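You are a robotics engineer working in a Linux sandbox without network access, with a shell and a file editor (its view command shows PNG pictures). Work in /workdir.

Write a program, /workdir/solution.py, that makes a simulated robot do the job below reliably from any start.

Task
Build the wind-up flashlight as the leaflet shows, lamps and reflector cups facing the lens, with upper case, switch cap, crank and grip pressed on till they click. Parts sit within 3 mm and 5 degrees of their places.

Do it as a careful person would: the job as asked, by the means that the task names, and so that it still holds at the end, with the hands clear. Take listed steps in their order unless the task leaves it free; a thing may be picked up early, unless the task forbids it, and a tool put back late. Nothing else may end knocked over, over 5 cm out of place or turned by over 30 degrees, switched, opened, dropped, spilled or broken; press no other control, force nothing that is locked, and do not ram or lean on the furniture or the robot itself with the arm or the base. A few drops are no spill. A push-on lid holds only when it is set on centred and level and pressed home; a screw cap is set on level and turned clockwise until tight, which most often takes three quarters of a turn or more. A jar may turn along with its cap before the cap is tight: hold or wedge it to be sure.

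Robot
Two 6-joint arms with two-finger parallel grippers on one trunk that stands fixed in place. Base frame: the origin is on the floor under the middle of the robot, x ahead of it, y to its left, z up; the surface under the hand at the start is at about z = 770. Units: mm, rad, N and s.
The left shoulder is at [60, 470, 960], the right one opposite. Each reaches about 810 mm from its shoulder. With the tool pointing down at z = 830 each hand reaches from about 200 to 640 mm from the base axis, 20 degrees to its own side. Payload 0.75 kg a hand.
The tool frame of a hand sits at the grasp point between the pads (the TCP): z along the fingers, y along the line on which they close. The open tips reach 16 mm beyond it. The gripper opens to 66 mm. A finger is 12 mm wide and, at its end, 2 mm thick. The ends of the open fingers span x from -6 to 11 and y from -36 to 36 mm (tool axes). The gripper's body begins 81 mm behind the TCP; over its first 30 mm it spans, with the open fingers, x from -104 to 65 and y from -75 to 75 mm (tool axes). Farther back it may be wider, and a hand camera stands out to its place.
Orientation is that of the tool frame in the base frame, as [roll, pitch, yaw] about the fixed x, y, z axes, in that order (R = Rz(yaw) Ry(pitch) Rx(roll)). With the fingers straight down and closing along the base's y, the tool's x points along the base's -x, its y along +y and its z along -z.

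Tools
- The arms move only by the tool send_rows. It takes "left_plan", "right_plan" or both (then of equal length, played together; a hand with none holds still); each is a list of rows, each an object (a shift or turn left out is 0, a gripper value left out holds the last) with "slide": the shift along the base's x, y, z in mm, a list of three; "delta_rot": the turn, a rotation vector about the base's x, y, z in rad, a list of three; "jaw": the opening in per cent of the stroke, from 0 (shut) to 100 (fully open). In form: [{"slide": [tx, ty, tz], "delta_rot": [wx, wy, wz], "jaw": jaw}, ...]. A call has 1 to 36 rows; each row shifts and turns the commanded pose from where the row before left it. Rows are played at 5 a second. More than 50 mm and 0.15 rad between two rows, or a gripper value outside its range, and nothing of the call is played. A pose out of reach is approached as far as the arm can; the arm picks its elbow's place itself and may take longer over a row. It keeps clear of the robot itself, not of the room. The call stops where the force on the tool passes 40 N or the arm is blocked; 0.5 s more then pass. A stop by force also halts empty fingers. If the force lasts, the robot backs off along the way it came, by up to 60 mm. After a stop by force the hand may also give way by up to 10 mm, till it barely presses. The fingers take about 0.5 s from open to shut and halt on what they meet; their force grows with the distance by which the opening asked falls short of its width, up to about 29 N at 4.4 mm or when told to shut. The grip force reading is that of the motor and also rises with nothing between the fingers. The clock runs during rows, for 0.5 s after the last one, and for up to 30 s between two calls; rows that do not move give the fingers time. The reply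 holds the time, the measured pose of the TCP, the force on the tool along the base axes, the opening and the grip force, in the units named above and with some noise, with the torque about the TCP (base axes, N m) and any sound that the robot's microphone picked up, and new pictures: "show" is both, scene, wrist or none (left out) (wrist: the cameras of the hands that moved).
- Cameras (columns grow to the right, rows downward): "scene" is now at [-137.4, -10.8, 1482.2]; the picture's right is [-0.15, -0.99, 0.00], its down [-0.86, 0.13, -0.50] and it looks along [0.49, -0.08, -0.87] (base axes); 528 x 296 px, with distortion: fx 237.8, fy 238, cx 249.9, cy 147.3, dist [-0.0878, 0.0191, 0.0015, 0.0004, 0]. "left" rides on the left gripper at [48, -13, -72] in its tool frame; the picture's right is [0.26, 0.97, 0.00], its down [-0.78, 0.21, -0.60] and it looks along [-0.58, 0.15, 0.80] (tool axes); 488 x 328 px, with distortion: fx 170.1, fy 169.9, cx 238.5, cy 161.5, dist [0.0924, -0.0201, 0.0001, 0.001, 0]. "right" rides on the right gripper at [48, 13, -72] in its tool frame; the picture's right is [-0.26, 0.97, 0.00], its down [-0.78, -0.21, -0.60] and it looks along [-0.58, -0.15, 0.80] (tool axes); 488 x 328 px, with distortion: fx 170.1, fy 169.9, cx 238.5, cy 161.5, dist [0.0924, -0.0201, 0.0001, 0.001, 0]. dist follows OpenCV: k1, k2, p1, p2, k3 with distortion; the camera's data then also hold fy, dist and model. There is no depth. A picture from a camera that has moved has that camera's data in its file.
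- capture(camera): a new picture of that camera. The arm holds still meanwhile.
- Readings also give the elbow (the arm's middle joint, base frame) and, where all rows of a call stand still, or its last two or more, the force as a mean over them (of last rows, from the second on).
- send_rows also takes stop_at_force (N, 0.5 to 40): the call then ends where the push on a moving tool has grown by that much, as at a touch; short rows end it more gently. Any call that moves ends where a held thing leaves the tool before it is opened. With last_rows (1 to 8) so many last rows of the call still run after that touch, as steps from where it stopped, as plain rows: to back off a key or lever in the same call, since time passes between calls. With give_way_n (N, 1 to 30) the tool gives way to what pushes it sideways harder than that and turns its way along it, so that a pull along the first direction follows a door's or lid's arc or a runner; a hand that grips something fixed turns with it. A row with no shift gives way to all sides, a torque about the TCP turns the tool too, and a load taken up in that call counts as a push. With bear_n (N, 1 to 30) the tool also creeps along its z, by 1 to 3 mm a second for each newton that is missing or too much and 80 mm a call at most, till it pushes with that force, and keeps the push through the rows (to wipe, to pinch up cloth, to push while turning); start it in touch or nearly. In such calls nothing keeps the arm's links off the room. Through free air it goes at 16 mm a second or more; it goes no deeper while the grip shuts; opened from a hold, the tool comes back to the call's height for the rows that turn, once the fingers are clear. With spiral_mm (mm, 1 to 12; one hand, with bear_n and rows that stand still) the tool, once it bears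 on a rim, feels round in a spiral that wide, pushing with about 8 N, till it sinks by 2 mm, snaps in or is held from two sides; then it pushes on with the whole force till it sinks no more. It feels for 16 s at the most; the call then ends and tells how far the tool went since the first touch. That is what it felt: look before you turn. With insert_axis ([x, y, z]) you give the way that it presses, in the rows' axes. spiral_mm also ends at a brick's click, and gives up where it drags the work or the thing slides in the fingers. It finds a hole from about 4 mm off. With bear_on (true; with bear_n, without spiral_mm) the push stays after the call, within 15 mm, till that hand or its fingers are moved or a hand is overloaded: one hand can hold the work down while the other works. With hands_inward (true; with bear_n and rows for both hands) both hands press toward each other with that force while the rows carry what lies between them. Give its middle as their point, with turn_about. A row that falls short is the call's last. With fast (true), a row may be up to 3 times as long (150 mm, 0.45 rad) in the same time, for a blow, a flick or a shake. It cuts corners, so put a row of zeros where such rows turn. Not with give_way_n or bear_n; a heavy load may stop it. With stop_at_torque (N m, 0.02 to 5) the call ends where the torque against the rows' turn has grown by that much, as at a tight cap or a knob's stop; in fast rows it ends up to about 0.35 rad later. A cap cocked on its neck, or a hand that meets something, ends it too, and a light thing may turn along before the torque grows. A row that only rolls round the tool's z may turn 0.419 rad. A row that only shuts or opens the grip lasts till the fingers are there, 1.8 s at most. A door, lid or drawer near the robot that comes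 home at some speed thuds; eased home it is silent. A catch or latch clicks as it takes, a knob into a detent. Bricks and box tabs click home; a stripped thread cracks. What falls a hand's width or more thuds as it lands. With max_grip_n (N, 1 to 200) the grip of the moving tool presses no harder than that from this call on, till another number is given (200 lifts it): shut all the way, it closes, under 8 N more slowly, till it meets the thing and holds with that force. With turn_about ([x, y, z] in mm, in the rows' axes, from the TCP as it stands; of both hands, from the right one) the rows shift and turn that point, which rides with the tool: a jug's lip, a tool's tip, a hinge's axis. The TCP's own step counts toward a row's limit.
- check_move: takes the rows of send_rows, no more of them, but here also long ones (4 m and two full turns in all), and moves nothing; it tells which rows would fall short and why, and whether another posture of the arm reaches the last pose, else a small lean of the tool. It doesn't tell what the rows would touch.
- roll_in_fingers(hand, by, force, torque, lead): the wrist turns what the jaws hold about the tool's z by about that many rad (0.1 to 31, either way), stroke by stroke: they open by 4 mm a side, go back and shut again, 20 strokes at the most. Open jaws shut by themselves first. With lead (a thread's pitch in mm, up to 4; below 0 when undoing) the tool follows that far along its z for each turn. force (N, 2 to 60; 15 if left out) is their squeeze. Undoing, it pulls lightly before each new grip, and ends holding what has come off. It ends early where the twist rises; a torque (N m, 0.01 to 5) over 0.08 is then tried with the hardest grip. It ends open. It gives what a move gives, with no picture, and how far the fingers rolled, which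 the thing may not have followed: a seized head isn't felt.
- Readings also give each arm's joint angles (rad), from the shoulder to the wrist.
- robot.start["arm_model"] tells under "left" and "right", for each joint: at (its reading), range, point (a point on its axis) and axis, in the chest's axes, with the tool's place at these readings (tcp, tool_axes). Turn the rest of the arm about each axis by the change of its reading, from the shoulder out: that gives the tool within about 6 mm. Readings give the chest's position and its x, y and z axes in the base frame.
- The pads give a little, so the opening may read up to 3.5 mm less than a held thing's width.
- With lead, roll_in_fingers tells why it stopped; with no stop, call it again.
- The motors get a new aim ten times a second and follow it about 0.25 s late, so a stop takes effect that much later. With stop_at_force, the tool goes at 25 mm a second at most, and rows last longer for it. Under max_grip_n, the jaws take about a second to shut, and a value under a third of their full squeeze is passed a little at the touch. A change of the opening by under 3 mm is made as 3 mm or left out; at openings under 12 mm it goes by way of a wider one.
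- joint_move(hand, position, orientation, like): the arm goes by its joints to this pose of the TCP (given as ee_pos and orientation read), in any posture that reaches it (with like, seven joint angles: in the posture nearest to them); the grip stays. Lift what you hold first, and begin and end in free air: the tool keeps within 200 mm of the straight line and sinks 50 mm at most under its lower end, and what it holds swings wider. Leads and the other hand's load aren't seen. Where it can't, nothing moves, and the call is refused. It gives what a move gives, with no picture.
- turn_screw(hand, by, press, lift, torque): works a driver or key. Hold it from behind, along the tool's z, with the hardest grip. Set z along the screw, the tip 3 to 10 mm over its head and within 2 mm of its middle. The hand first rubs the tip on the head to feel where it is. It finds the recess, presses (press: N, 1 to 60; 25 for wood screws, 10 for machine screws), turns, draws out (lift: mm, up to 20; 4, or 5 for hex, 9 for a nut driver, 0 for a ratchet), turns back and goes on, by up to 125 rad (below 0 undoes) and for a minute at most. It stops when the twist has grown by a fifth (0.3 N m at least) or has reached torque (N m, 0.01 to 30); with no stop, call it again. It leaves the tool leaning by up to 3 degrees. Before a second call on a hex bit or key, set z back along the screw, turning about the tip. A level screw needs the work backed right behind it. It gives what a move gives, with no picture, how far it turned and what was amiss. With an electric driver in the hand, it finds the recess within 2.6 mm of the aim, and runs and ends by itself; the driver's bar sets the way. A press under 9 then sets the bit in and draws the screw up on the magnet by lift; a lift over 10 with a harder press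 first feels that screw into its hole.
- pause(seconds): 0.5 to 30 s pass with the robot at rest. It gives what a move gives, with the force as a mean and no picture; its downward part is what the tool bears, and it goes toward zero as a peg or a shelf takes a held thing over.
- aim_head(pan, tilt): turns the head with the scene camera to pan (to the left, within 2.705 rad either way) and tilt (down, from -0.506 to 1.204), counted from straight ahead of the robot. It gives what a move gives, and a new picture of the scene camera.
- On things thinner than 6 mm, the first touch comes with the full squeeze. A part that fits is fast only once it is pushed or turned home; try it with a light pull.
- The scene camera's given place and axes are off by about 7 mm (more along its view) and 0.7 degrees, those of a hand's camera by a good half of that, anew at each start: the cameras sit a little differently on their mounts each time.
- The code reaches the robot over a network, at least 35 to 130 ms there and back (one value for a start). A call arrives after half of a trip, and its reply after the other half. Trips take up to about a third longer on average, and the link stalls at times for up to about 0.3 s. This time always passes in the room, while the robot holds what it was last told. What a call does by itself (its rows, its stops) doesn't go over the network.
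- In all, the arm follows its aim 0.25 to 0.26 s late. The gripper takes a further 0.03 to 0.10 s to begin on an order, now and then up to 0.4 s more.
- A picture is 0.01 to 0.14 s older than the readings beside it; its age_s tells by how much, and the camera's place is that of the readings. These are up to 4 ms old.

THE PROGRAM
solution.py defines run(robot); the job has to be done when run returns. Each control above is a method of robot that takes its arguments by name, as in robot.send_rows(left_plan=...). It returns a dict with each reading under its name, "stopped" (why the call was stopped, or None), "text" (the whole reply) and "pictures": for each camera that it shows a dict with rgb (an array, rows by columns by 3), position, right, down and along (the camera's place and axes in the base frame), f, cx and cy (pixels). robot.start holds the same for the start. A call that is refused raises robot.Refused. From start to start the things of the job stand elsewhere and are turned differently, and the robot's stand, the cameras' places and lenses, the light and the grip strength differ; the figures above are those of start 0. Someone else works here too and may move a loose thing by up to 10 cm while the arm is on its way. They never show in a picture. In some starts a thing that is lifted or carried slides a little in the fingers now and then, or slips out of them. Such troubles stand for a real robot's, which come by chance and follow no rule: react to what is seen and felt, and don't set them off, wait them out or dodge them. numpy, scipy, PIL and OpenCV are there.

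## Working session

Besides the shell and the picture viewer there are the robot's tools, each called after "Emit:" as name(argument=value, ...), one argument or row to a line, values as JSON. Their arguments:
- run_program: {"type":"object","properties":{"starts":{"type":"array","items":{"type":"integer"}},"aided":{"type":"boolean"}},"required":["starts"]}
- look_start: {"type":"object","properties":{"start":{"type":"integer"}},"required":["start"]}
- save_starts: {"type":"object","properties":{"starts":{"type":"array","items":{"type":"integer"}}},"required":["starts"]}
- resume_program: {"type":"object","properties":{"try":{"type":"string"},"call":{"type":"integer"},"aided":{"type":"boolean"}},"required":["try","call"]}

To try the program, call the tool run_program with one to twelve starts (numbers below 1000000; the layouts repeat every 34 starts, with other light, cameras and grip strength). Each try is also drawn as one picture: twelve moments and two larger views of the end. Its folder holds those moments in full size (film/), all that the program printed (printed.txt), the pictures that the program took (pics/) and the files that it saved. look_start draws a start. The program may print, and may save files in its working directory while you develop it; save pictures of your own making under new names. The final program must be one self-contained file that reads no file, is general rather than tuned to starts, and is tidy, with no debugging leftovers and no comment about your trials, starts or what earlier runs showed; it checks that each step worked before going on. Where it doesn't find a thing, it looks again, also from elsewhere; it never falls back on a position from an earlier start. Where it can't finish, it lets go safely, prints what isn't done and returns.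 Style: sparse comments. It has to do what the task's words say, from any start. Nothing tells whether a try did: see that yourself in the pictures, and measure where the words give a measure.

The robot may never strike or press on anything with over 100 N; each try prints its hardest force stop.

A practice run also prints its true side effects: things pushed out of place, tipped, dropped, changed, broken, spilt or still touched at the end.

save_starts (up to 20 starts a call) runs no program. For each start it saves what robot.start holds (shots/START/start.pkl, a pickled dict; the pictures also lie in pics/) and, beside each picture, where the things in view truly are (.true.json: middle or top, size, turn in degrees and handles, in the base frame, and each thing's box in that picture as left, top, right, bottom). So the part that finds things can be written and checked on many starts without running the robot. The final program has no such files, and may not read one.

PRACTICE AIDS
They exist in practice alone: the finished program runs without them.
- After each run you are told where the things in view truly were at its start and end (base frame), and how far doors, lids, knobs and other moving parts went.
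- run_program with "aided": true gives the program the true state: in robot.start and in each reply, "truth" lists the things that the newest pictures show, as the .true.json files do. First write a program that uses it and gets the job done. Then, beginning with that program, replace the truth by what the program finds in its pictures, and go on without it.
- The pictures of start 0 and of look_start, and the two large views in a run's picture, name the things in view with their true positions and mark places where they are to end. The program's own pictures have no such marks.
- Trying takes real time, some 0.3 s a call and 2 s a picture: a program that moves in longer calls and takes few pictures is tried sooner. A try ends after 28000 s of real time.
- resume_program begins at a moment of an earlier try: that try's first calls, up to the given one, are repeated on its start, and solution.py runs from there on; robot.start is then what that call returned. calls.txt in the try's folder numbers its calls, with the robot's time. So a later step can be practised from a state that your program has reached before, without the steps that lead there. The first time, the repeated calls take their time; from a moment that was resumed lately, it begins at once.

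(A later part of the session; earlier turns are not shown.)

```bash
cd /workdir; cat src/c_view.py; cat t90.py t92.py t89.py t86.py
```

```text
# ---------------------------------------------------------------- pictures and model fitting

# For each stuff: its two log colour ratios, their spread, and its range of log brightness against the mat's.
LOOKS = {TABLE: (0.07, -0.14, 0.06, -2.2, -0.1), MAT: (-0.22, 0.14, 0.055, -1.4, 0.3), WOOD: (0.2, -0.43, 0.08, -1.5, 0.5),
         ORANGE: (0.58, -0.85, 0.13, -1.5, 0.5), STEEL: (-0.03, 0.0, 0.16, -2.0, 0.7), BRASS: (0.18, -0.65, 0.15, -1.7, 0.5),
         GREEN: (-0.56, -0.48, 0.12, -1.8, 0.3), WHITE: (0.02, -0.08, 0.08, -0.7, 0.8), YELLOW: (0.1, -0.95, 0.15, -1.2, 0.6),
         RED: (0.92, -0.15, 0.12, -1.5, 0.4), CYAN: (-0.7, 0.2, 0.1, -1.3, 0.6), BLACK: (0.0, -0.03, 0.06, -2.6, 0.0),
         GREY: (0.01, -0.04, 0.06, -1.0, 0.7), GLASS: (-0.1, 0.02, 0.12, -0.9, 0.5), HOLE: (0.0, 0.0, 0.3, -3.0, 0.3),
         FINGER: (0.03, -0.09, 0.07, -2.6, -0.5), MIRROR: (-0.08, 0.0, 0.3, -2.5, 0.8)}
MAT_TONE = np.array([5.15, *LOOKS[MAT][:2]])


def tone(rgb):
    """Log brightness and two log colour ratios; shadows change only the first."""
    rgb = np.asarray(rgb, np.float32) + 12
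    v = np.log(rgb)
    return np.stack([np.log((rgb[..., 0] + rgb[..., 1] + rgb[..., 2]) / 3), v[..., 0] - v[..., 1], v[..., 2] - v[..., 1]], -1)


def likeness(tones, stuff):
    """From 0 to 1: how well tones suit a stuff, in any shade and somewhat paler or deeper."""
    u, v, width, dark, bright = LOOKS[stuff]
    light = tones[..., 0] - float(MAT_TONE[0])
    depth = np.clip((tones[..., 1] * u + tones[..., 2] * v) / (u * u + v * v + 1e-6), 0.6, 1.35)
    off = ((tones[..., 1] - depth * u) ** 2 + (tones[..., 2] - depth * v) ** 2) / width ** 2
    return np.exp(-0.5 * (off + ((light - np.clip(light, dark, bright)) / 0.2) ** 2))


def white_balance(picture):
    """Gains that bring the blue mat, which must be in the picture, to its usual colour."""
    tones = tone(cv2.blur(np.asarray(picture['rgb']), (3, 3)))
    blue = tones[(tones[..., 2] - tones[..., 1] > 0.16) & (tones[..., 1] < -0.08) & (tones[..., 2] > -0.08)]
    if len(blue) < 500:
        return None
    lit = blue[blue[:, 0] >= np.median(blue[:, 0])]
    off = MAT_TONE - np.median(lit, 0)
    return np.exp(1.08 * (np.array([off[1], 0, off[2]]) + off[0] - (off[1] + off[2]) / 3))


class View:
    """A picture without lens distortion. pose: the camera in the room; bodies: what rides with it."""
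    ZOOM = 2
    maps = {}

    def __init__(self, picture, gains=1.0):
        rgb = np.asarray(picture['rgb'], np.uint8)
        self.h, self.w = rgb.shape[:2]
        self.f = float(picture['f'])
        self.c = np.array([picture['cx'], picture['cy']]) - 0.5
        key = (self.f, *self.c, self.h, self.w)
        if key not in self.maps:
            K = np.array([[self.f, 0, self.c[0]], [0, picture.get('fy', self.f), self.c[1]], [0, 0, 1]])
            ideal = np.array([[self.f, 0, self.c[0]], [0, self.f, self.c[1]], [0, 0, 1 / self.ZOOM]]) * self.ZOOM
            mx, my = cv2.initUndistortRectifyMap(K, np.array(picture.get('dist', np.zeros(5)), float), None, ideal,
                                                 (self.w * self.ZOOM, self.h * self.ZOOM), cv2.CV_32FC1)
            inside = (mx > 1) & (mx < self.w - 2) & (my > 1) & (my < self.h - 2)
            self.maps[key] = mx, my, inside[::self.ZOOM, ::self.ZOOM]
        mx, my, self.inside = self.maps[key]
        self.fine = cv2.remap(rgb, mx, my, cv2.INTER_CUBIC, borderMode=cv2.BORDER_REPLICATE)
        self.gains = np.float32(gains)
        self.tones = tone(self.fine[::self.ZOOM, ::self.ZOOM] * self.gains)
        self.likenesses, self.slopes = {}, None
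        axes = Rotation.from_matrix(np.array([picture[k] for k in ('right', 'down', 'along')]).T).as_matrix()
        self.pose = frame(axes, picture['position'])
        self.bodies = []

    def pixel(self, P):
        return P[..., :2] / np.maximum(P[..., 2:], 1e-3) * self.f + self.c

    def see(self, X):
        return self.pixel(apply(inv(self.pose), X))

    def rays(self, uv):
        uv = np.asarray(uv, float)
        return np.concatenate([(uv - self.c) / self.f, np.ones(uv.shape[:-1] + (1,))], -1)

    def on_plane(self, uv, z):
        d = self.rays(uv) @ self.pose[:3, :3].T
        return self.pose[:3, 3] + d * (z - self.pose[2, 3]) / np.minimum(d[..., 2:], -1e-3)

    def shows(self, uv):
        i = np.clip(np.rint(uv), 0, [self.w - 1, self.h - 1]).astype(int)
        return self.inside[i[..., 1], i[..., 0]] & (np.abs(i - uv).max(-1) < 1)

    def sample(self, uv):
        m = (np.asarray(uv) * self.ZOOM).astype(np.float32)
        return cv2.remap(self.fine, m, None, cv2.INTER_LINEAR, borderMode=cv2.BORDER_REPLICATE) * self.gains

    def like(self, stuff):
        if stuff not in self.likenesses:
            tones = cv2.GaussianBlur(self.tones, (3, 3), 0.6)
            light = self.fine[::self.ZOOM, ::self.ZOOM, :2].min(-1)
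            glare = np.clip((light - 215.0) / 30, 0, 0.9) * (stuff in (YELLOW, WHITE, RED))
            self.likenesses[stuff] = np.maximum(likeness(tones, stuff), glare).astype(np.float16)
        return self.likenesses[stuff]

    def suits(self, stuff, uv):
        """The likeness at pixels uv, each row of them to its own stuff."""
        x, y = (np.clip(np.rint(uv[..., k]), 0, n - 1).astype(int) for k, n in enumerate((self.w, self.h)))
        result = np.ones(x.shape, np.float32)
        for s in set(stuff) - {VOID}:
            result[stuff == s] = self.like(s)[y[stuff == s], x[stuff == s]]
        return result


class Outline:
    """The edge points of a shape at pose T that a view shows, with the stuff on their two sides."""

    def __init__(self, view, shape, T, others=()):
        to_cam = inv(view.pose)
        C = to_cam @ T
        X, tangent = shape.edges(inv(C)[:3, 3])
        P = apply(C, X)
        index = np.flatnonzero((P[:, 2] > 20) & view.shows(view.pixel(P)))
        P, tangent = P[index], tangent[index] @ C[:3, :3].T
        uv = view.pixel(P)
        run = tangent[:, :2] - P[:, :2] / P[:, 2:] * tangent[:, 2:]
        normal = unit(run) @ [[0, 1], [-1, 0]]
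        bodies = [(shape, C)] + [(s, to_cam @ S) for s, S in others] + view.bodies
        sides = np.array([-0.12, 0.12])[:, None, None] * normal + uv
        depth, facing, stuff, owner = (a.reshape((2, len(uv)) + a.shape[1:])
                                       for a in cast(bodies, view.rays(sides.reshape(-1, 2))))
        on = (np.abs(depth - P[:, 2]) < 0.018 * P[:, 2]) & (owner == 0)
        step = np.abs(depth[0] - depth[1]) > 0.02 * P[:, 2]
        real = (stuff[0] != stuff[1]) | step | ((facing[0] * facing[1]).sum(-1) < 0.7)
        keep = on.any(0) & real & (depth.min(0) > 0.982 * P[:, 2]) & (np.linalg.norm(run, axis=1) > 0.25)
        flip = ~on[0]
        normal[flip] *= -1
        stuff = np.where(flip, stuff[::-1], stuff)
        self.view = view
        self.index, self.uv, self.normal = index[keep], uv[keep], normal[keep]
        self.X = X[self.index]
        self.inner, self.outer = stuff[:, keep]
        self.border = self.inner != self.outer
        self.length = (np.linalg.norm(run, axis=1) * view.f / P[:, 2])[keep]
        if view.bodies and len(self.uv):
            near = self.uv + np.array([-2.0, 2.0])[:, None, None] * self.normal
            depth, _, stuff, _ = cast(view.bodies, view.rays(near.reshape(-1, 2)))
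            hidden = (stuff == FINGER).reshape(2, -1) & (depth.reshape(2, -1) < P[keep, 2] + 3)
            self.only(~hidden.any(0) | (self.inner == FINGER))

    def only(self, keep):
        for k in ('index', 'uv', 'normal', 'X', 'inner', 'outer', 'border', 'length'):
            setattr(self, k, getattr(self, k)[keep])
        return self

    def agreement(self, uv):
        """How well the colours beside places uv (a row for each point) suit the point's two sides."""
        out = 1.5 * self.normal[:, None]
        inner, outer = self.view.suits(self.inner, uv - out), self.view.suits(self.outer, uv + out)
        return (0.2 + 0.8 * inner) * (0.35 + 0.65 * outer)

    def search(self, uv, reach):
        """Where the picture's edges lie along the normals from uv: offsets, and strengths from 0 to 1."""
        t = np.arange(-reach - 2, reach + 2.01, 0.5)
        line = uv[:, None] + t[:, None] * self.normal[:, None]
        aside = (self.normal @ [[0, 1], [-1, 0]])[:, None] * 0.9
        rgb = sum(self.view.sample(line + s * aside) for s in (-1, 0, 1)) / 3
        change = tone(rgb)
        change = change[:, 3:] - change[:, :-3]
        colour = np.where(self.border, 2.5, 1.0)[:, None]
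        power = np.sqrt(change[..., 0] ** 2 + colour ** 2 * (change[..., 1:] ** 2).sum(-1))
        sharp = np.linalg.norm(rgb[:, 3:] - rgb[:, :-3], axis=-1)
        t = (t[3:] + t[:-3])[1:-1] / 2
        mid = sharp[:, 1:-1]
        peak = (mid >= sharp[:, :-2]) & (mid > sharp[:, 2:])
        power = np.maximum(power[:, 1:-1], np.maximum(power[:, 2:], power[:, :-2]))
        strength = np.where(peak, power ** 2 / (power ** 2 + 0.15 ** 2), 0)
        strength = strength * self.agreement(uv[:, None] + t[:, None] * self.normal[:, None])
        merit = strength * np.sqrt(power) * np.exp(-0.5 * (t / (0.6 * reach + 0.3)) ** 2)
        k = merit.argmax(1)
        i = np.arange(len(k))
        a, b, c = sharp[i, k], sharp[i, k + 1], sharp[i, k + 2]
        return t[k] + 0.25 * np.clip((c - a) / (2 * b - a - c + 1e-6), -1, 1), strength[i, k]


def spread(shift_mm, turn_deg, axes=None):
    """The information matrix of a pose that is known to these sigmas, along the given axes."""
    sigma = np.r_[np.ones(3) * shift_mm, np.ones(3) * turn_deg * DEG]
    A = np.kron(np.eye(2), np.eye(3) if axes is None else axes)
    return A @ np.diag(sigma ** -2.0) @ A.T


def about(info, point):
    """Information on a pose about a point, told about an origin from which the point lies so."""
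    lever = np.eye(6)
    lever[:3, 3:] = np.cross(np.eye(3), point).T
    return lever.T @ info @ lever


def edge_rows(outline, T):
    """Pixel places of an outline's points for the pose T, and their change along the normals with a nudge."""
    view = outline.view
    W = apply(T, outline.X)
    P = apply(inv(view.pose), W)
    n = outline.normal
    g = np.c_[n, -(n * P[:, :2]).sum(1) / P[:, 2]] * view.f / P[:, 2:] @ view.pose[:3, :3].T
    return view.pixel(P), np.c_[g, np.cross(W - T[:3, 3], g)]


class Fit:
    """Refines the pose of a shape so that its edges lie on those in the views, where bright things bloom a little.

    score: the share of the edges that are found; support: the same, but high only if they are found on all sides."""

    def __init__(self, views, shape, T, info, others=(), reaches=(5, 3, 2, 1.5), prior=None):
        prior = T if prior is None else prior
        self.info, self.score, self.support, self.count = info, 0.0, 0.0, 0
        drawn, outlines = None, []
        for reach in reaches:
            if drawn is None or norm(gap(T, drawn) * [1, 1, 1, 25, 25, 25]) > 1.0:
                drawn = T
                outlines = [o for o in (Outline(v, shape, T, others) for v in views) if len(o.uv) > 3]
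            if not outlines:
                break
            rows, offsets, strengths = [], [], []
            for o in outlines:
                uv, J = edge_rows(o, T)
                offset, strength = o.search(uv, reach)
                rows.append(J)
                offsets.append(offset)
                strengths.append(strength)
            J, offset, strength = np.vstack(rows), np.concatenate(offsets), np.concatenate(strengths)
            worth = np.concatenate([np.where(o.border, 1.0, 0.4) * np.minimum(o.length, 1.5) for o in outlines])
            J = np.c_[J, np.concatenate([o.border for o in outlines])]
            known = block_diag(info, 0.4 ** -2)
            x, away = np.zeros(7), np.r_[gap(T, prior), 0]
            for width in np.array([1.0, 0.6, 0.4, 0.3, 0.25]) * reach:
                w = 0.3 * worth * strength / (1 + ((offset - J @ x) / width) ** 2) ** 2 / (0.35 + 0.25 * reach) ** 2
                H = known + J.T @ (w[:, None] * J)
                x = np.linalg.solve(H, J.T @ (w * offset) - known @ away)
            self.info = H[:6, :6] - np.outer(H[6, :6], H[6, :6]) / H[6, 6]
            T = nudge(T, x[:6])
            self.hits = strength * np.exp(-0.5 * ((offset - J @ x) / 0.6) ** 2)
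            self.count, self.score = float(worth.sum()), float(worth @ self.hits / worth.sum())
        if self.count and outlines:
            sides = np.concatenate([8 * k + 4 * ((o.outer == HOLE) | (o.inner == HOLE)) + (o.normal > 0) @ [1, 2]
                                    for k, o in enumerate(outlines)])
            weight = np.bincount(sides, worth)
            rates = (np.bincount(sides, worth * self.hits) + 0.5 * self.score + 1e-6) / (weight + 0.5)
            self.support = float(np.exp(np.average(np.log(rates), weights=np.sqrt(weight))))
        self.T, self.outlines = T, outlines


def slide(outline, radius, step=1.5, count=1):
    """The best shifts of an outline across its picture, as (score, shift in pixels)."""
    view = outline.view
    if view.slopes is None:
        t = cv2.GaussianBlur(view.tones, (0, 0), 0.8) * np.float32([1, 2.5, 2.5])
        gx, gy = (cv2.Sobel(t, -1, 1 - k, k, scale=0.25) for k in (0, 1))
        xx, xy, yy = ((a * b).sum(-1) for a, b in ((gx, gx), (gx, gy), (gy, gy)))
        turns = [(np.float32(np.cos(a)), np.float32(np.sin(a))) for a in np.arange(8) * np.pi / 8]
        power = np.sqrt(np.abs([xx * c * c + 2 * xy * c * s + yy * s * s for c, s in turns]))
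        power = np.maximum(power - 0.5 * np.roll(power, 4, 0), 0)
        view.slopes = (power / (power + 0.15) * view.inside).astype(np.float16)
    outline = copy(outline).only(np.linspace(0, len(outline.uv) - 1, min(len(outline.uv), 150)).astype(int))
    bins = np.rint(np.arctan2(outline.normal[:, 1], outline.normal[:, 0]) * 8 / np.pi).astype(int) % 8
    t = np.arange(-radius, radius + 0.01, step)
    uv = (outline.uv[:, None] + np.stack(np.meshgrid(t, t), -1).reshape(-1, 2)).astype(np.float32)
    x, y = (np.clip(np.rint(uv[..., k]), 0, n - 1).astype(int) for k, n in enumerate((view.w, view.h)))
    worth = np.where(outline.border, 1.0, 0.3)
    score = (worth / worth.sum()) @ (view.slopes[bins[:, None], y, x] * outline.agreement(uv))
    score = score.reshape(len(t), len(t)).astype(np.float32)
    peaks = np.argwhere(score >= cv2.dilate(score, np.ones((3, 3))))
    best = sorted(peaks, key=lambda p: -score[p[0], p[1]])[:count]
    return [(float(score[i, j]), np.array([t[j], t[i]])) for i, j in best]


def hunt(views, shape, T, info, others=(), tries=1):
    """A fit from a rough pose: it starts from several likely poses, each slid to where it suits a view best."""
    doubt = inv(info)
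    draws = np.random.default_rng(0).multivariate_normal(np.zeros(6), doubt, tries)
    draws[0] = 0
    starts = []
    for k, x in enumerate(draws):
        S = nudge(T, x)
        outline = Outline(views[k % len(views)], shape, S, others)
        if len(outline.uv) < 8:
            continue
        middle = apply(S, outline.X.mean(0))
        to_cam = inv(outline.view.pose)
        P = apply(to_cam, middle)
        H = np.c_[np.eye(2), -P[:2] / P[2]] * outline.view.f / P[2] @ to_cam[:3, :3]
        H = H @ np.c_[np.eye(3), np.cross(np.eye(3), middle - S[:3, 3]).T]
        blur = H @ doubt @ H.T
        radius = np.clip(3 * np.sqrt(np.linalg.eigvalsh(blur)[-1]), 3, 60)
        centre = -H @ x
        outline.uv = outline.uv + centre
        score, d = slide(outline, radius, max(1.5, radius / 16))[0]
        starts.append((score, nudge(S, doubt @ H.T @ np.linalg.solve(blur, d + centre))))
    starts = [S for _, S in sorted(starts, key=lambda s: -s[0])[:(tries + 3) // 4]] or [T]
    fits = [Fit(views, shape, S, info, others, (6, 4, 3, 2, 1.5), T) for S in starts]
    return max(fits, key=lambda f: f.score)
from t86 import *
import sys
run=sys.argv[1]; L=int(run.split('start')[1])%34; sets=eval(sys.argv[2])
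b=Builder(R0)
def reset():
    b.kit['lower case'].pose=I4
    for p in b.parts[:9]: p.pose=p.seat; p.built=True
reset(); p=b.kit['reflector']; ims=[]; keep={}
import io,contextlib
for ns in sets:
    reset()
    with contextlib.redirect_stdout(io.StringIO()) as o: V=placed(run,ns,L,b)
    keep[tuple(ns)]=[(v.pose,v.gains) for v in V]
    print(ns,o.getvalue().replace('bench','').replace('\n',';'))
    b.refit_host(p,V)
    info=about(spread([.8,.8,1.5],2.5),p.kind.middle)
    for name,f in ('plain',Fit(V,p.kind.shape,p.pose,info,b.scenery(p))),('narrow',b.fit(p,V,[.8,.8,1.5],2.5,2)),('wide',b.fit(p,V,[3,3,4],10,16)),('astray',b.fit(p,V,[8,5,6],25,96)):
        q=copy(p); q.pose=f.T
        print('   %-7s %.3f n%d'%(name,f.support,f.count),f1(gap(f.T@shift(*p.kind.middle),p.seat@shift(*p.kind.middle))*U),'mis',f1(q.misplacement()),q.sits())
    print('   track',b.track(p,V),f1(p.misplacement()),p.sits())
    for n,v in zip(ns,V): ims.append(overlay(v,[(p.kind.shape,p.pose)],v.see(p.centre),(110,110),2,str(n),gamma=.8))
sheet(ims,6,'v/a.png'); pickle.dump(keep,open('v%s.pkl'%run[-3:],'wb'))
from t86 import *
import sys
run=sys.argv[1]
b=Builder(R0)
ims=[]
for ns,info in pickle.load(open('v%s.pkl'%run[-3:],'rb')).items():
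    b.kit['lower case'].pose=I4
    for p in b.parts[:9]: p.pose=p.seat; p.built=True
    V=[]
    for n,(T,g) in zip(ns,info):
        v=View(pic(run,n),g); v.pose=T; V.append(v)
    p=b.kit['reflector']; b.refit_host(p,V); res=[]
    for name in 'lamp board','lens':
        q=b.kit[name]; q.pose=b.fit(q,V,[1,1,2],2,4).T
    for dx in -1.5,0,1.5:
        for dz in 0,1.5,3:
            T=shift(dx,0,dz)@p.seat
            f=Fit(V,p.kind.shape,T,about(spread([.8,.8,1.5],2.5),p.kind.middle),b.scenery(p),(2,1.5,1.5))
            res.append((f.support,f.count,gap(f.T@shift(*p.kind.middle),p.seat@shift(*p.kind.middle))*U,f))
    res.sort(key=lambda r:-r[0]); print(ns,'case',f1(b.case.pose[:3,3]))
    last=[]
    for s,c,d,f in res:
        if all(norm(d[:3]-e)>0.9 for e in last): print('    %.3f n%d'%(s,c),f1(d)); last.append(d[:3])
    if ns[0] in (615,784,867):
        for n,v in zip(ns,V): ims.append(overlay(v,[(p.kind.shape,res[0][3].T)],v.see(p.centre+10*EZ),(80,80),5.4,str(n),gamma=.8))
sheet(ims,3,'v/a.png')
from off import *
import re,glob
from multiprocessing import Pool
def one(run):
    out=[]
    try: b=at(run,'s7')
    except Exception as e: return out
    log_=open('runs/%s/log.txt'%run.replace('_','_start')).read()
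    p=b.kit['reflector']; info=about(spread([.8,.8,1.5],2.5),p.kind.middle)
    for tag,name in ('empty','lamp board'),('seated','reflector'):
        m=re.search(r'(\d+) +==== DONE '+name,log_)
        if not m: continue
        n=int(m[1]); ns=[k for k in b.V if k<=n][-3:]
        V=[view_from(b.V[k]) for k in ns]
        for q,(T,bu) in zip(b.kit.values(),b.V[ns[-1]]['parts']): q.pose,q.built=T,bu
        p.pose=p.seat
        a=Fit(V,p.kind.shape,p.pose,info,b.scenery(p)); h=b.fit(p,V,[.8,.8,1.5],2.5,2); w=b.fit(p,V,[3,3,4],10,16)
        out.append((tag,run,a.support,h.support,w.support,norm(apply(w.T,p.kind.middle)-p.centre)))
    return out
runs=[d.split('/')[1].replace('start','') for d in sorted(glob.glob('runs/04[467]_start*'))]
with Pool(4) as P: R=sum(P.map(one,runs),[])
for tag in 'empty','seated':
    a=np.array([r[2:] for r in R if r[0]==tag]); print(tag,len(a))
    for k,n in enumerate(('plain','narrow','wide','wide off')): print('  ',n,np.round(np.percentile(a[:,k],[0,10,50,90,100]),3))
from off import *
import json,glob
def pic(run,n):
    f=[f for f in glob.glob('/workdir/runs/%s/pics/%03d_*.png'%(run,n)) if 'scene' not in f][0]
    d=json.load(open(f[:-4]+'.json')); d['rgb']=cv2.imread(f)[...,::-1].copy(); return d
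def placed(run,ns,L,b,gains=None):
    B=case_of(L); P=[pic(run,n) for n in ns]
    g=np.median([x for x in map(white_balance,P) if x is not None],0) if gains is None else gains
    V=[]
    for p in P:
        v=View(p,g); v.pose=inv(B)@v.pose
        c=v.pose[:3,3]
        f=hunt([v],BENCH,I4,about(spread(6,3),np.zeros(3)),b.scenery()[1:],48)
        v.pose=inv(f.T)@v.pose
        f2=hunt([v],BENCH,I4,spread(1,1),b.scenery()[1:],4); v.pose=inv(f2.T)@v.pose
        print('bench %.2f %.2f'%(f.score,f2.score)); V.append(v)
    return V
if __name__=='__main__':
    b=Builder(R0)
    for p in b.parts[:8]: p.pose=p.seat; p.built=True
    ns=[623,625,628,630,632,634,636,638,640]
    V=placed('060_start326',ns,326%34,b)
    p=b.kit['reflector']; p.built=False
    ims=[]
    for n,v in zip(ns,V):
        f=b.fit(p,[v],[.8,.8,1.5],2.5,2); print(n,'%.3f'%f.support,int(f.count),'%.2f'%f.score,f1(apply(f.T,p.kind.middle)))
        ims.append(overlay(v,[(p.kind.shape,f.T)],v.see(p.centre),(110,110),3,str(n),gamma=.8))
    for s in V[:3],V[:6],V[6:]:
        f=b.fit(p,s,[.8,.8,1.5],2.5,2); print('%.3f'%f.support,int(f.count),'%.2f'%f.score,f1(apply(f.T,p.kind.middle)))
    sheet(ims,4,'v/a.png'); pickle.dump([(v.pose,v.gains) for v in V],open('v326.pkl','wb'))
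```

```bash
cd /workdir; cat src/d_models.py; cat off.py; nproc
```

```text
# ---------------------------------------------------------------- the hand and the bench

def fingers(width, flare=0):
    sections = [(16, -4.4, 5.3, 0, 1.5), (-6, -12.4, 9.4, 2.2, 11.9), (-40, -24.9, 17.5, 5.6, 23.1 + flare / 3),
                (-44, -25, 24, 6, 25 + flare / 3), (-70, -25, 27, 8, 28 + flare)]
    return [dict(stuff=FINGER, corners=np.array([[s[1 + i], side * (width / 2 + s[3 + j]), s[0]]
                                                 for s in pair for j in (0, 1) for i in (0, 1)]))
            for pair in zip(sections, sections[1:]) for side in (-1, 1)]


def skin(pieces, step):
    """Points all over the faces of blocks."""
    points = []
    for a, b, c, d in np.array([p['corners'] for p in pieces])[:, BLOCK_FACES].reshape(-1, 4, 3):
        u, v = (np.linspace(0, 1, int(max(norm(e), norm(f)) / step) + 2) for e, f in ((b - a, c - d), (d - a, c - b)))
        u, v = (w.reshape(-1, 1) for w in np.meshgrid(u, v))
        points.append((a + u * (b - a)) * (1 - v) + (d + u * (c - d)) * v)
    return np.unique(np.vstack(points).round(1), axis=0)


def ribs(piece, step):
    """Points along the four long edges of a finger's piece."""
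    low, high = piece['corners'].reshape(2, 4, 3)
    return np.linspace(low, high, int(norm(high[0] - low[0]) / step) + 2).reshape(-1, 3)


FINGER_PIECES = fingers(0, 12)[1::2]
TIPS = np.vstack([skin(FINGER_PIECES[:1], 4.0), skin(FINGER_PIECES[1:], 18.0),
                  ribs(FINGER_PIECES[0], 2.0), ribs(FINGER_PIECES[1], 3.0)])
BODY = skin([box((-30, 40), (-66, 66), (-78, -112), VOID), box((36, 65), (-27, 27), (-72, -112), VOID),
             box((-111, 0), (-24, 24), (-98, -152), VOID), box((-35, 35), (-35, 35), (-112, -230), VOID)], 32.0)


def finger_points(width):
    one = TIPS + [0, width / 2, 0]
    return np.vstack([one, one * [1, -1, 1]])


# The bench has its origin under the middle of the lower case, on the mat; x points to the lens.
MAT_X, MAT_Y, MAT_THICK, TABLE_EDGE, TABLE_Z = (-279.5, 279.5), (-170, 49.5), 9.0, -190.0, 770.0
FLOOR, WALL = 3.5, 19.7
POSTS = [(-32, 17.1, 24.2), (-8, 21.8, 28.7), (18.1, 26.3, 33.1)]
HOLDERS = 135, 195


def lower_case():
    pieces = [box((-75, 75), (-28, 28), (0, FLOOR), ORANGE), box((-75, -72), (-28, 28), (0, WALL), ORANGE),
              rod(14.2, (FLOOR, 8.3), ORANGE, (-52, 0), 12.4)]
    for s in (-1, 1):
        pieces += [box((-75, 75), (s * 28, s * 25), (0, WALL), ORANGE), rod(9.5, (FLOOR, 8.3), ORANGE, (34.1, s * 15.2), 7.9)]
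        pieces += [box(x, (s * 20.7, s * 27), (FLOOR, 17.6), ORANGE)
                   for x in ((46.3, 48.3), (52.3, 54.3), (67.3, 69.2), (73.2, 75))]
    for x, shoulder_z, top in POSTS:
        pieces += [rod(3.5, (FLOOR, shoulder_z), ORANGE, (x, 0)), rod(1.3, (shoulder_z, top), STEEL, (x, 0))]
    return pieces


def fixtures():
    pieces = [box(MAT_X, MAT_Y, (-MAT_THICK, 0), MAT), box((138.5, 146.5), (-122, -98), (0, 7.8), WOOD)]
    for s in (-1, 1):
        pieces += [box((s * 75.9, s * 83.8), (-36.8, 36.8), (0, 6.3), WOOD)]
        pieces += [box((s * 20, s * 83.8), (t * 28.9, t * 36.8), (0, 6.3), WOOD) for t in (-1, 1)]
        pieces += [box((x + s * 1.9, x + s * 7), (-20, 20), (0, 8.5), WOOD) for x in HOLDERS]
    return pieces


FIXTURES, BENCH = Shape(fixtures(), 3.0), Shape(fixtures() + lower_case(), 3.0)
TABLE_TOP = Shape([box((-900, 900), (-300, 600), (-40, -MAT_THICK), TABLE)], 1000)
I4 = np.eye(4)
BATTERY_BOX = Shape([box((-48, 48), (-38, 38), (-MAT_THICK, 35), VOID)], 1000)
KEEP_OUT = [(BATTERY_BOX, frame(rot(EZ * 9 * DEG), (205, 138, 0))), (BATTERY_BOX, frame(rot(EZ * -5 * DEG), (350, 122, 0))),
            (Shape([box((-535, -376), (-178, -102), (-MAT_THICK, 48), VOID)], 1000), I4)]


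# ---------------------------------------------------------------- the parts

def hold(at, width, cost=0.0, across=EY, pitch=(-60, 60), depth=3):
    """A family of grasps round a point: the fingers close along across and come in at any pitch about it."""
    poses = []
    for a in np.arange(pitch[0], pitch[1] + 1, 7.5) * DEG:
        z = rot(unit(across) * a) @ -(EY if across[2] else EZ)
        for y in unit(across), -unit(across):
            R = np.c_[np.cross(y, z), y, z]
            poses.append((frame(R, at - R @ (PAD - EZ * depth)), width, cost))
    return poses


class Kind:
    """A sort of part, with its origin under its middle as built and x toward the lens.

    entry: how far above its seat it begins to engage; give: how far its seat yields to a push;
    aside: how far toward the lens it keeps on the way down, to pass its neighbour; nose: where it fits most tightly;
    ups: what points up when it rests on a flat top; flips: axes of half turns that make no difference;
    wrong: the axis of a half turn that looks much the same but is wrong; plain: the support of a sure fit."""

    def __init__(self, colour, pieces, holds, entry, ups, spins=False, flips=(), wrong=None, clicks=False,
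                 give=0.0, aside=0.0, nose=0.0):
        self.colour, self.entry, self.spins, self.wrong, self.clicks, self.give = colour, entry, spins, wrong, clicks, give
        self.shape, self.ups, self.aside, self.nose = Shape(pieces, 1.5), unit(ups), aside * EX, nose * EX
        self.plain = {MIRROR: 0.32, STEEL: 0.21, GREY: 0.24, WHITE: 0.26, GLASS: 0.33, BLACK: 0.18}.get(colour, 0.15)
        low, high = self.shape.points.min(0), self.shape.points.max(0)
        self.middle, self.size = (low + high) / 2, high - low
        self.radius = np.linalg.norm(self.shape.points - self.middle, axis=1).max()
        self.top = EZ * (100 - self.shape.cast(np.array([0, 2.0, 100]), -EZ[None])[0][0])
        flips = [I4] + [self.half_turn(axis) for axis in flips]
        self.turns = np.array([F @ turn(EZ * a) for F in flips for a in np.arange(0, 360, 10 if spins else 360) * DEG])
        holds = [h for h in sum(holds, []) if self.shape.distance(apply(h[0], finger_points(h[1] + 3))).min() > 1.2]
        self.grasps, self.widths, self.costs = (np.array([h[k] for h in holds]) for k in range(3))

    def half_turn(self, axis):
        return shift(*self.middle) @ turn(axis * np.pi) @ shift(*-self.middle)


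def gear(colour, radius, hub, height):
    pieces = [rod(radius, (0, 3.3), colour, bore=1.6), rod(hub, (3.3, height), colour, bore=1.6 * (colour != RED))]
    holds = [hold((0, 0, z), 2 * hub, cost) for z, cost in ((min(height - 4.5, 13), 0), (height - 2, 0.7))]
    holds.append(hold((0, 0, 1.6), 2 * radius, 3, pitch=(-180, 175)))
    return Kind(colour, pieces, holds, 7.5, [EZ, -EZ, (3.3 - height, 0, hub - radius)], spins=True, aside=2.5)


def plate(colour, half, pieces, **more):
    holds = [hold((0, 0, z), 48, cost, pitch=(-90, 90)) for z, cost in ((25, 0.6), (28, 1.0))]
    holds += [hold((0, y, z), 2 * half, cost + abs(y) / 30, EX, (-67.5, 67.5))
              for y in (-14, 0, 14) for z, cost in ((24, 0), (28, 0.5))]
    holds += [hold((0, 0, 15.5), 31, 1.0, EZ, ANY)] + [hold((0, 0, 15.5), 48, 1.2, pitch=(a, a + 60)) for a in (-120, 60)]
    for a in np.array([37.5, 45, 60, 90]) if half < 3 else []:
        holds += [hold((s * (4.85 * np.cos(a * DEG) - 0.9), 0, 24), 48, 1.5, pitch=(s * a, s * a), depth=0) for s in (-1, 1)]
    pieces = [box((-half, half), (-24, 24), (0, 31), colour)] + pieces
    return Kind(colour, pieces, holds, 16.5, [EZ, EX, -EX, EY], **more)


def peg(colour, pieces, width, length, heights, entry, **more):
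    holds = [hold((0, 0, z), width, cost, pitch=pitch) for z, cost, pitch in heights]
    holds.append(hold((0, 0, length / 2), length, 1.5, EZ, (0, 0)))
    return Kind(colour, pieces, holds, entry, [EZ, EX, -EZ], spins=True, **more)


PAD = np.array([0.45, 0, 16])
LAMPS, SIDEWAYS = (-15, 0, 15), np.c_[EY, EZ, EX]
ABOVE, BELOW, ANY = (-90, 90), (90, 270), (-180, 175)
DYNAMO = Kind(STEEL, [rod(12, (0, 13), STEEL), rod(4.3, (13, 24), BRASS)],
              [hold((0, 0, 10), 24, 0, pitch=ANY), hold((0, 0, 12), 24, 0.6),
               hold((0, 0, 18.5), 8.6, 0.5), hold((0, 0, 21), 8.6, 1)], 5.1, [EZ, EX], spins=True)
CELL = peg(GREEN, [rod(7.5, (0, 21), GREEN)], 15, 21, [(15, 0, ABOVE), (17.5, 0.4, ABOVE), (20, 1.2, ABOVE)], 5.1, flips=[EY])
BOARD = plate(GREEN, 1.5, [box((1.5, 1.7), (y - 3.3, y + 3.3), (12.2, 18.8), YELLOW) for y in LAMPS], flips=[EX], wrong=EZ)
LENS = plate(GLASS, 1.5, [], flips=[EX, EY, EZ], aside=3)
REFLECTOR = plate(MIRROR, 6, [rod(r, (s * 6, s * 6.05), HOLE, (y, 15.5), axes=SIDEWAYS)
                             for y in LAMPS for s, r in ((-1, 2.9), (1, 7))], flips=[EX], wrong=EZ, aside=3)
LOWER_CASE = Kind(ORANGE, lower_case(), [hold((0, 0, 13), 56)], 0, [EZ])
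UPPER_CASE = Kind(BLACK, [box((-75, 75), (-28, 28), (16.2, 19.2), BLACK), box((-75, -72), (-28, 28), (0, 18.2), BLACK),
                          rod(6.25, (19.2, 19.25), HOLE, (18, 0)), rod(2, (19.2, 25.5), STEEL, (52, 0))]
                  + [box((-75, 75), (s * 28, s * 25), (0, 18.2), BLACK) for s in (-1, 1)],
                  [hold((x, 0, 11), 56, ((x - 25) / 30) ** 2) for x in (-30, -10, 10, 25, 40)], 16, [EZ, -EZ],
                  wrong=EZ, clicks=True, nose=50)
UPPER_BULK = Shape([box((-75, 75), (-28, 28), (0, 19.2), VOID)], 1000)
CAP = peg(CYAN, [rod(7, (0, 9), CYAN), rod(2.8, (-0.05, 0), HOLE)], 14, 9,
          [(5.5, 0, ABOVE), (7.5, 0.4, ABOVE), (9, 1.5, ABOVE), (3.5, 0, BELOW), (1.5, 0.4, BELOW)], 6.2, wrong=EX, clicks=True)
GRIP = peg(BLACK, [rod(7.3, (0, 15.7), BLACK), rod(5.8, (15.7, 18), BLACK)], 14.6, 18,
           [(9.5, 0, ANY), (12, 0.3, ABOVE), (14.5, 1.5, ABOVE), (4, 1.5, BELOW)], 8.6, wrong=EX, clicks=True, give=3.0)
CRANK = Kind(GREY, [rod(8.8, (0, 14.4), GREY, bore=4.9), rod(8.8, (12.4, 14.4), GREY),
                    box((-57.6, -6), (-4.3, 4.3), (7.8, 13.4), GREY), rod(2, (13.4, 22), STEEL, (-52.5, 0))],
             [hold((0, 0, 9), 17.6, abs(a) / 60, rot(EZ * a * DEG) @ EY, ANY) for a in (-35, -18, 0, 18, 35)]
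             + [hold((-52.5, 0.4 * s, 18.6), 4, 2, EX, sorted((45 * s, 53 * s)), 0) for s in (-1, 1)]
             + [hold((0, 0, 1), 17.6, 2, EX, BELOW), hold((-20, 0, 10.6), 5.6, 0.3, EZ, ANY)],
             9, [(0.16, 0, 1), (0.078, 1, 0), (0.078, -1, 0), (-0.127, 0, -1)], clicks=True)
CRANK.costs += 1.5 * (CRANK.grasps[:, 0, 0] < -0.5)  # with its arm toward the camera, its pitch hardly shows

# The leaflet's steps: each part, and its place on the part that bears it. The crank's weight tips the drive gear
# on its pin, so its arm is set over the switch cap, which keeps that tilt under 5 degrees.
STEPS = [('dynamo', DYNAMO, 'lower case', shift(-52, 0, FLOOR)),
         ('first cell', CELL, 'lower case', shift(34.1, 15.2, FLOOR)),
         ('second cell', CELL, 'lower case', shift(34.1, -15.2, FLOOR)),
         ('small gear', gear(WHITE, 15.8, 5.8, 18), 'lower case', shift(-32, 0, 17.1)),
         ('middle gear', gear(YELLOW, 17.8, 5.8, 14), 'lower case', shift(-8, 0, 21.8)),
         ('drive gear', gear(RED, 19.6, 4.5, 25.5), 'lower case', shift(18.1, 0, 26.3)),
         ('lamp board', BOARD, 'lower case', shift(50.3, 0, FLOOR)),
         ('reflector', REFLECTOR, 'lower case', shift(60.8, 0, FLOOR)),
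         ('lens', LENS, 'lower case', shift(71.25, 0, FLOOR)),
         ('upper case', UPPER_CASE, 'lower case', shift(0, 0, 20)),
         ('switch cap', CAP, 'upper case', shift(52, 0, 19.3)),
         ('crank', CRANK, 'drive gear', shift(0, 0, 17) @ turn(EZ * np.pi)),
         ('grip', GRIP, 'crank', shift(-52.5, 0, 13.7))]
EASIEST_TO_TELL = ['upper case', 'drive gear', 'middle gear', 'first cell', 'second cell', 'switch cap', 'small gear',
                   'lamp board', 'crank', 'grip', 'dynamo', 'lens', 'reflector']
from rig import *
class R0:
    start=pickle.load(open('/workdir/shots/0/start.pkl','rb')); Refused=KeyError; n=0; truth={}
G.robot=R0; G.f=open('/dev/null','w')
def at(run,state,n=None):
    run=run.replace('_','_start'); b=Builder(R0); load(b,pickle.load(open('/workdir/runs/%s/%s.pkl'%(run,state),'rb')))
    b.V={e['n']:e for e in views_of(run)}
    if n:
        for p,(T,bu) in zip(b.kit.values(),b.V[min(k for k in b.V if k>=n)]['parts']): p.pose,p.built=T,bu
    return b
def shows(run,st,lo,hi,name,w=110,both=True,px=300):
    ims=[]; b=at(run,st)
    for n in [n for n in b.V if lo<=n<=hi]:
        e=b.V[n]; v=view_from(e); p=b.kit[name]; T=e['parts'][list(b.kit).index(name)][0]
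        if e['held']: T=e['pose']@inv(e['mount'])@e['held'][1]
        if T is None: T=p.seat
        for sh in ([],[(p.kind.shape,T)])[:1+both]:
            ims.append(overlay(v,sh,v.see(apply(T,p.kind.middle)),(w,w),px/w,str(n),gamma=.8))
    return ims
2
```

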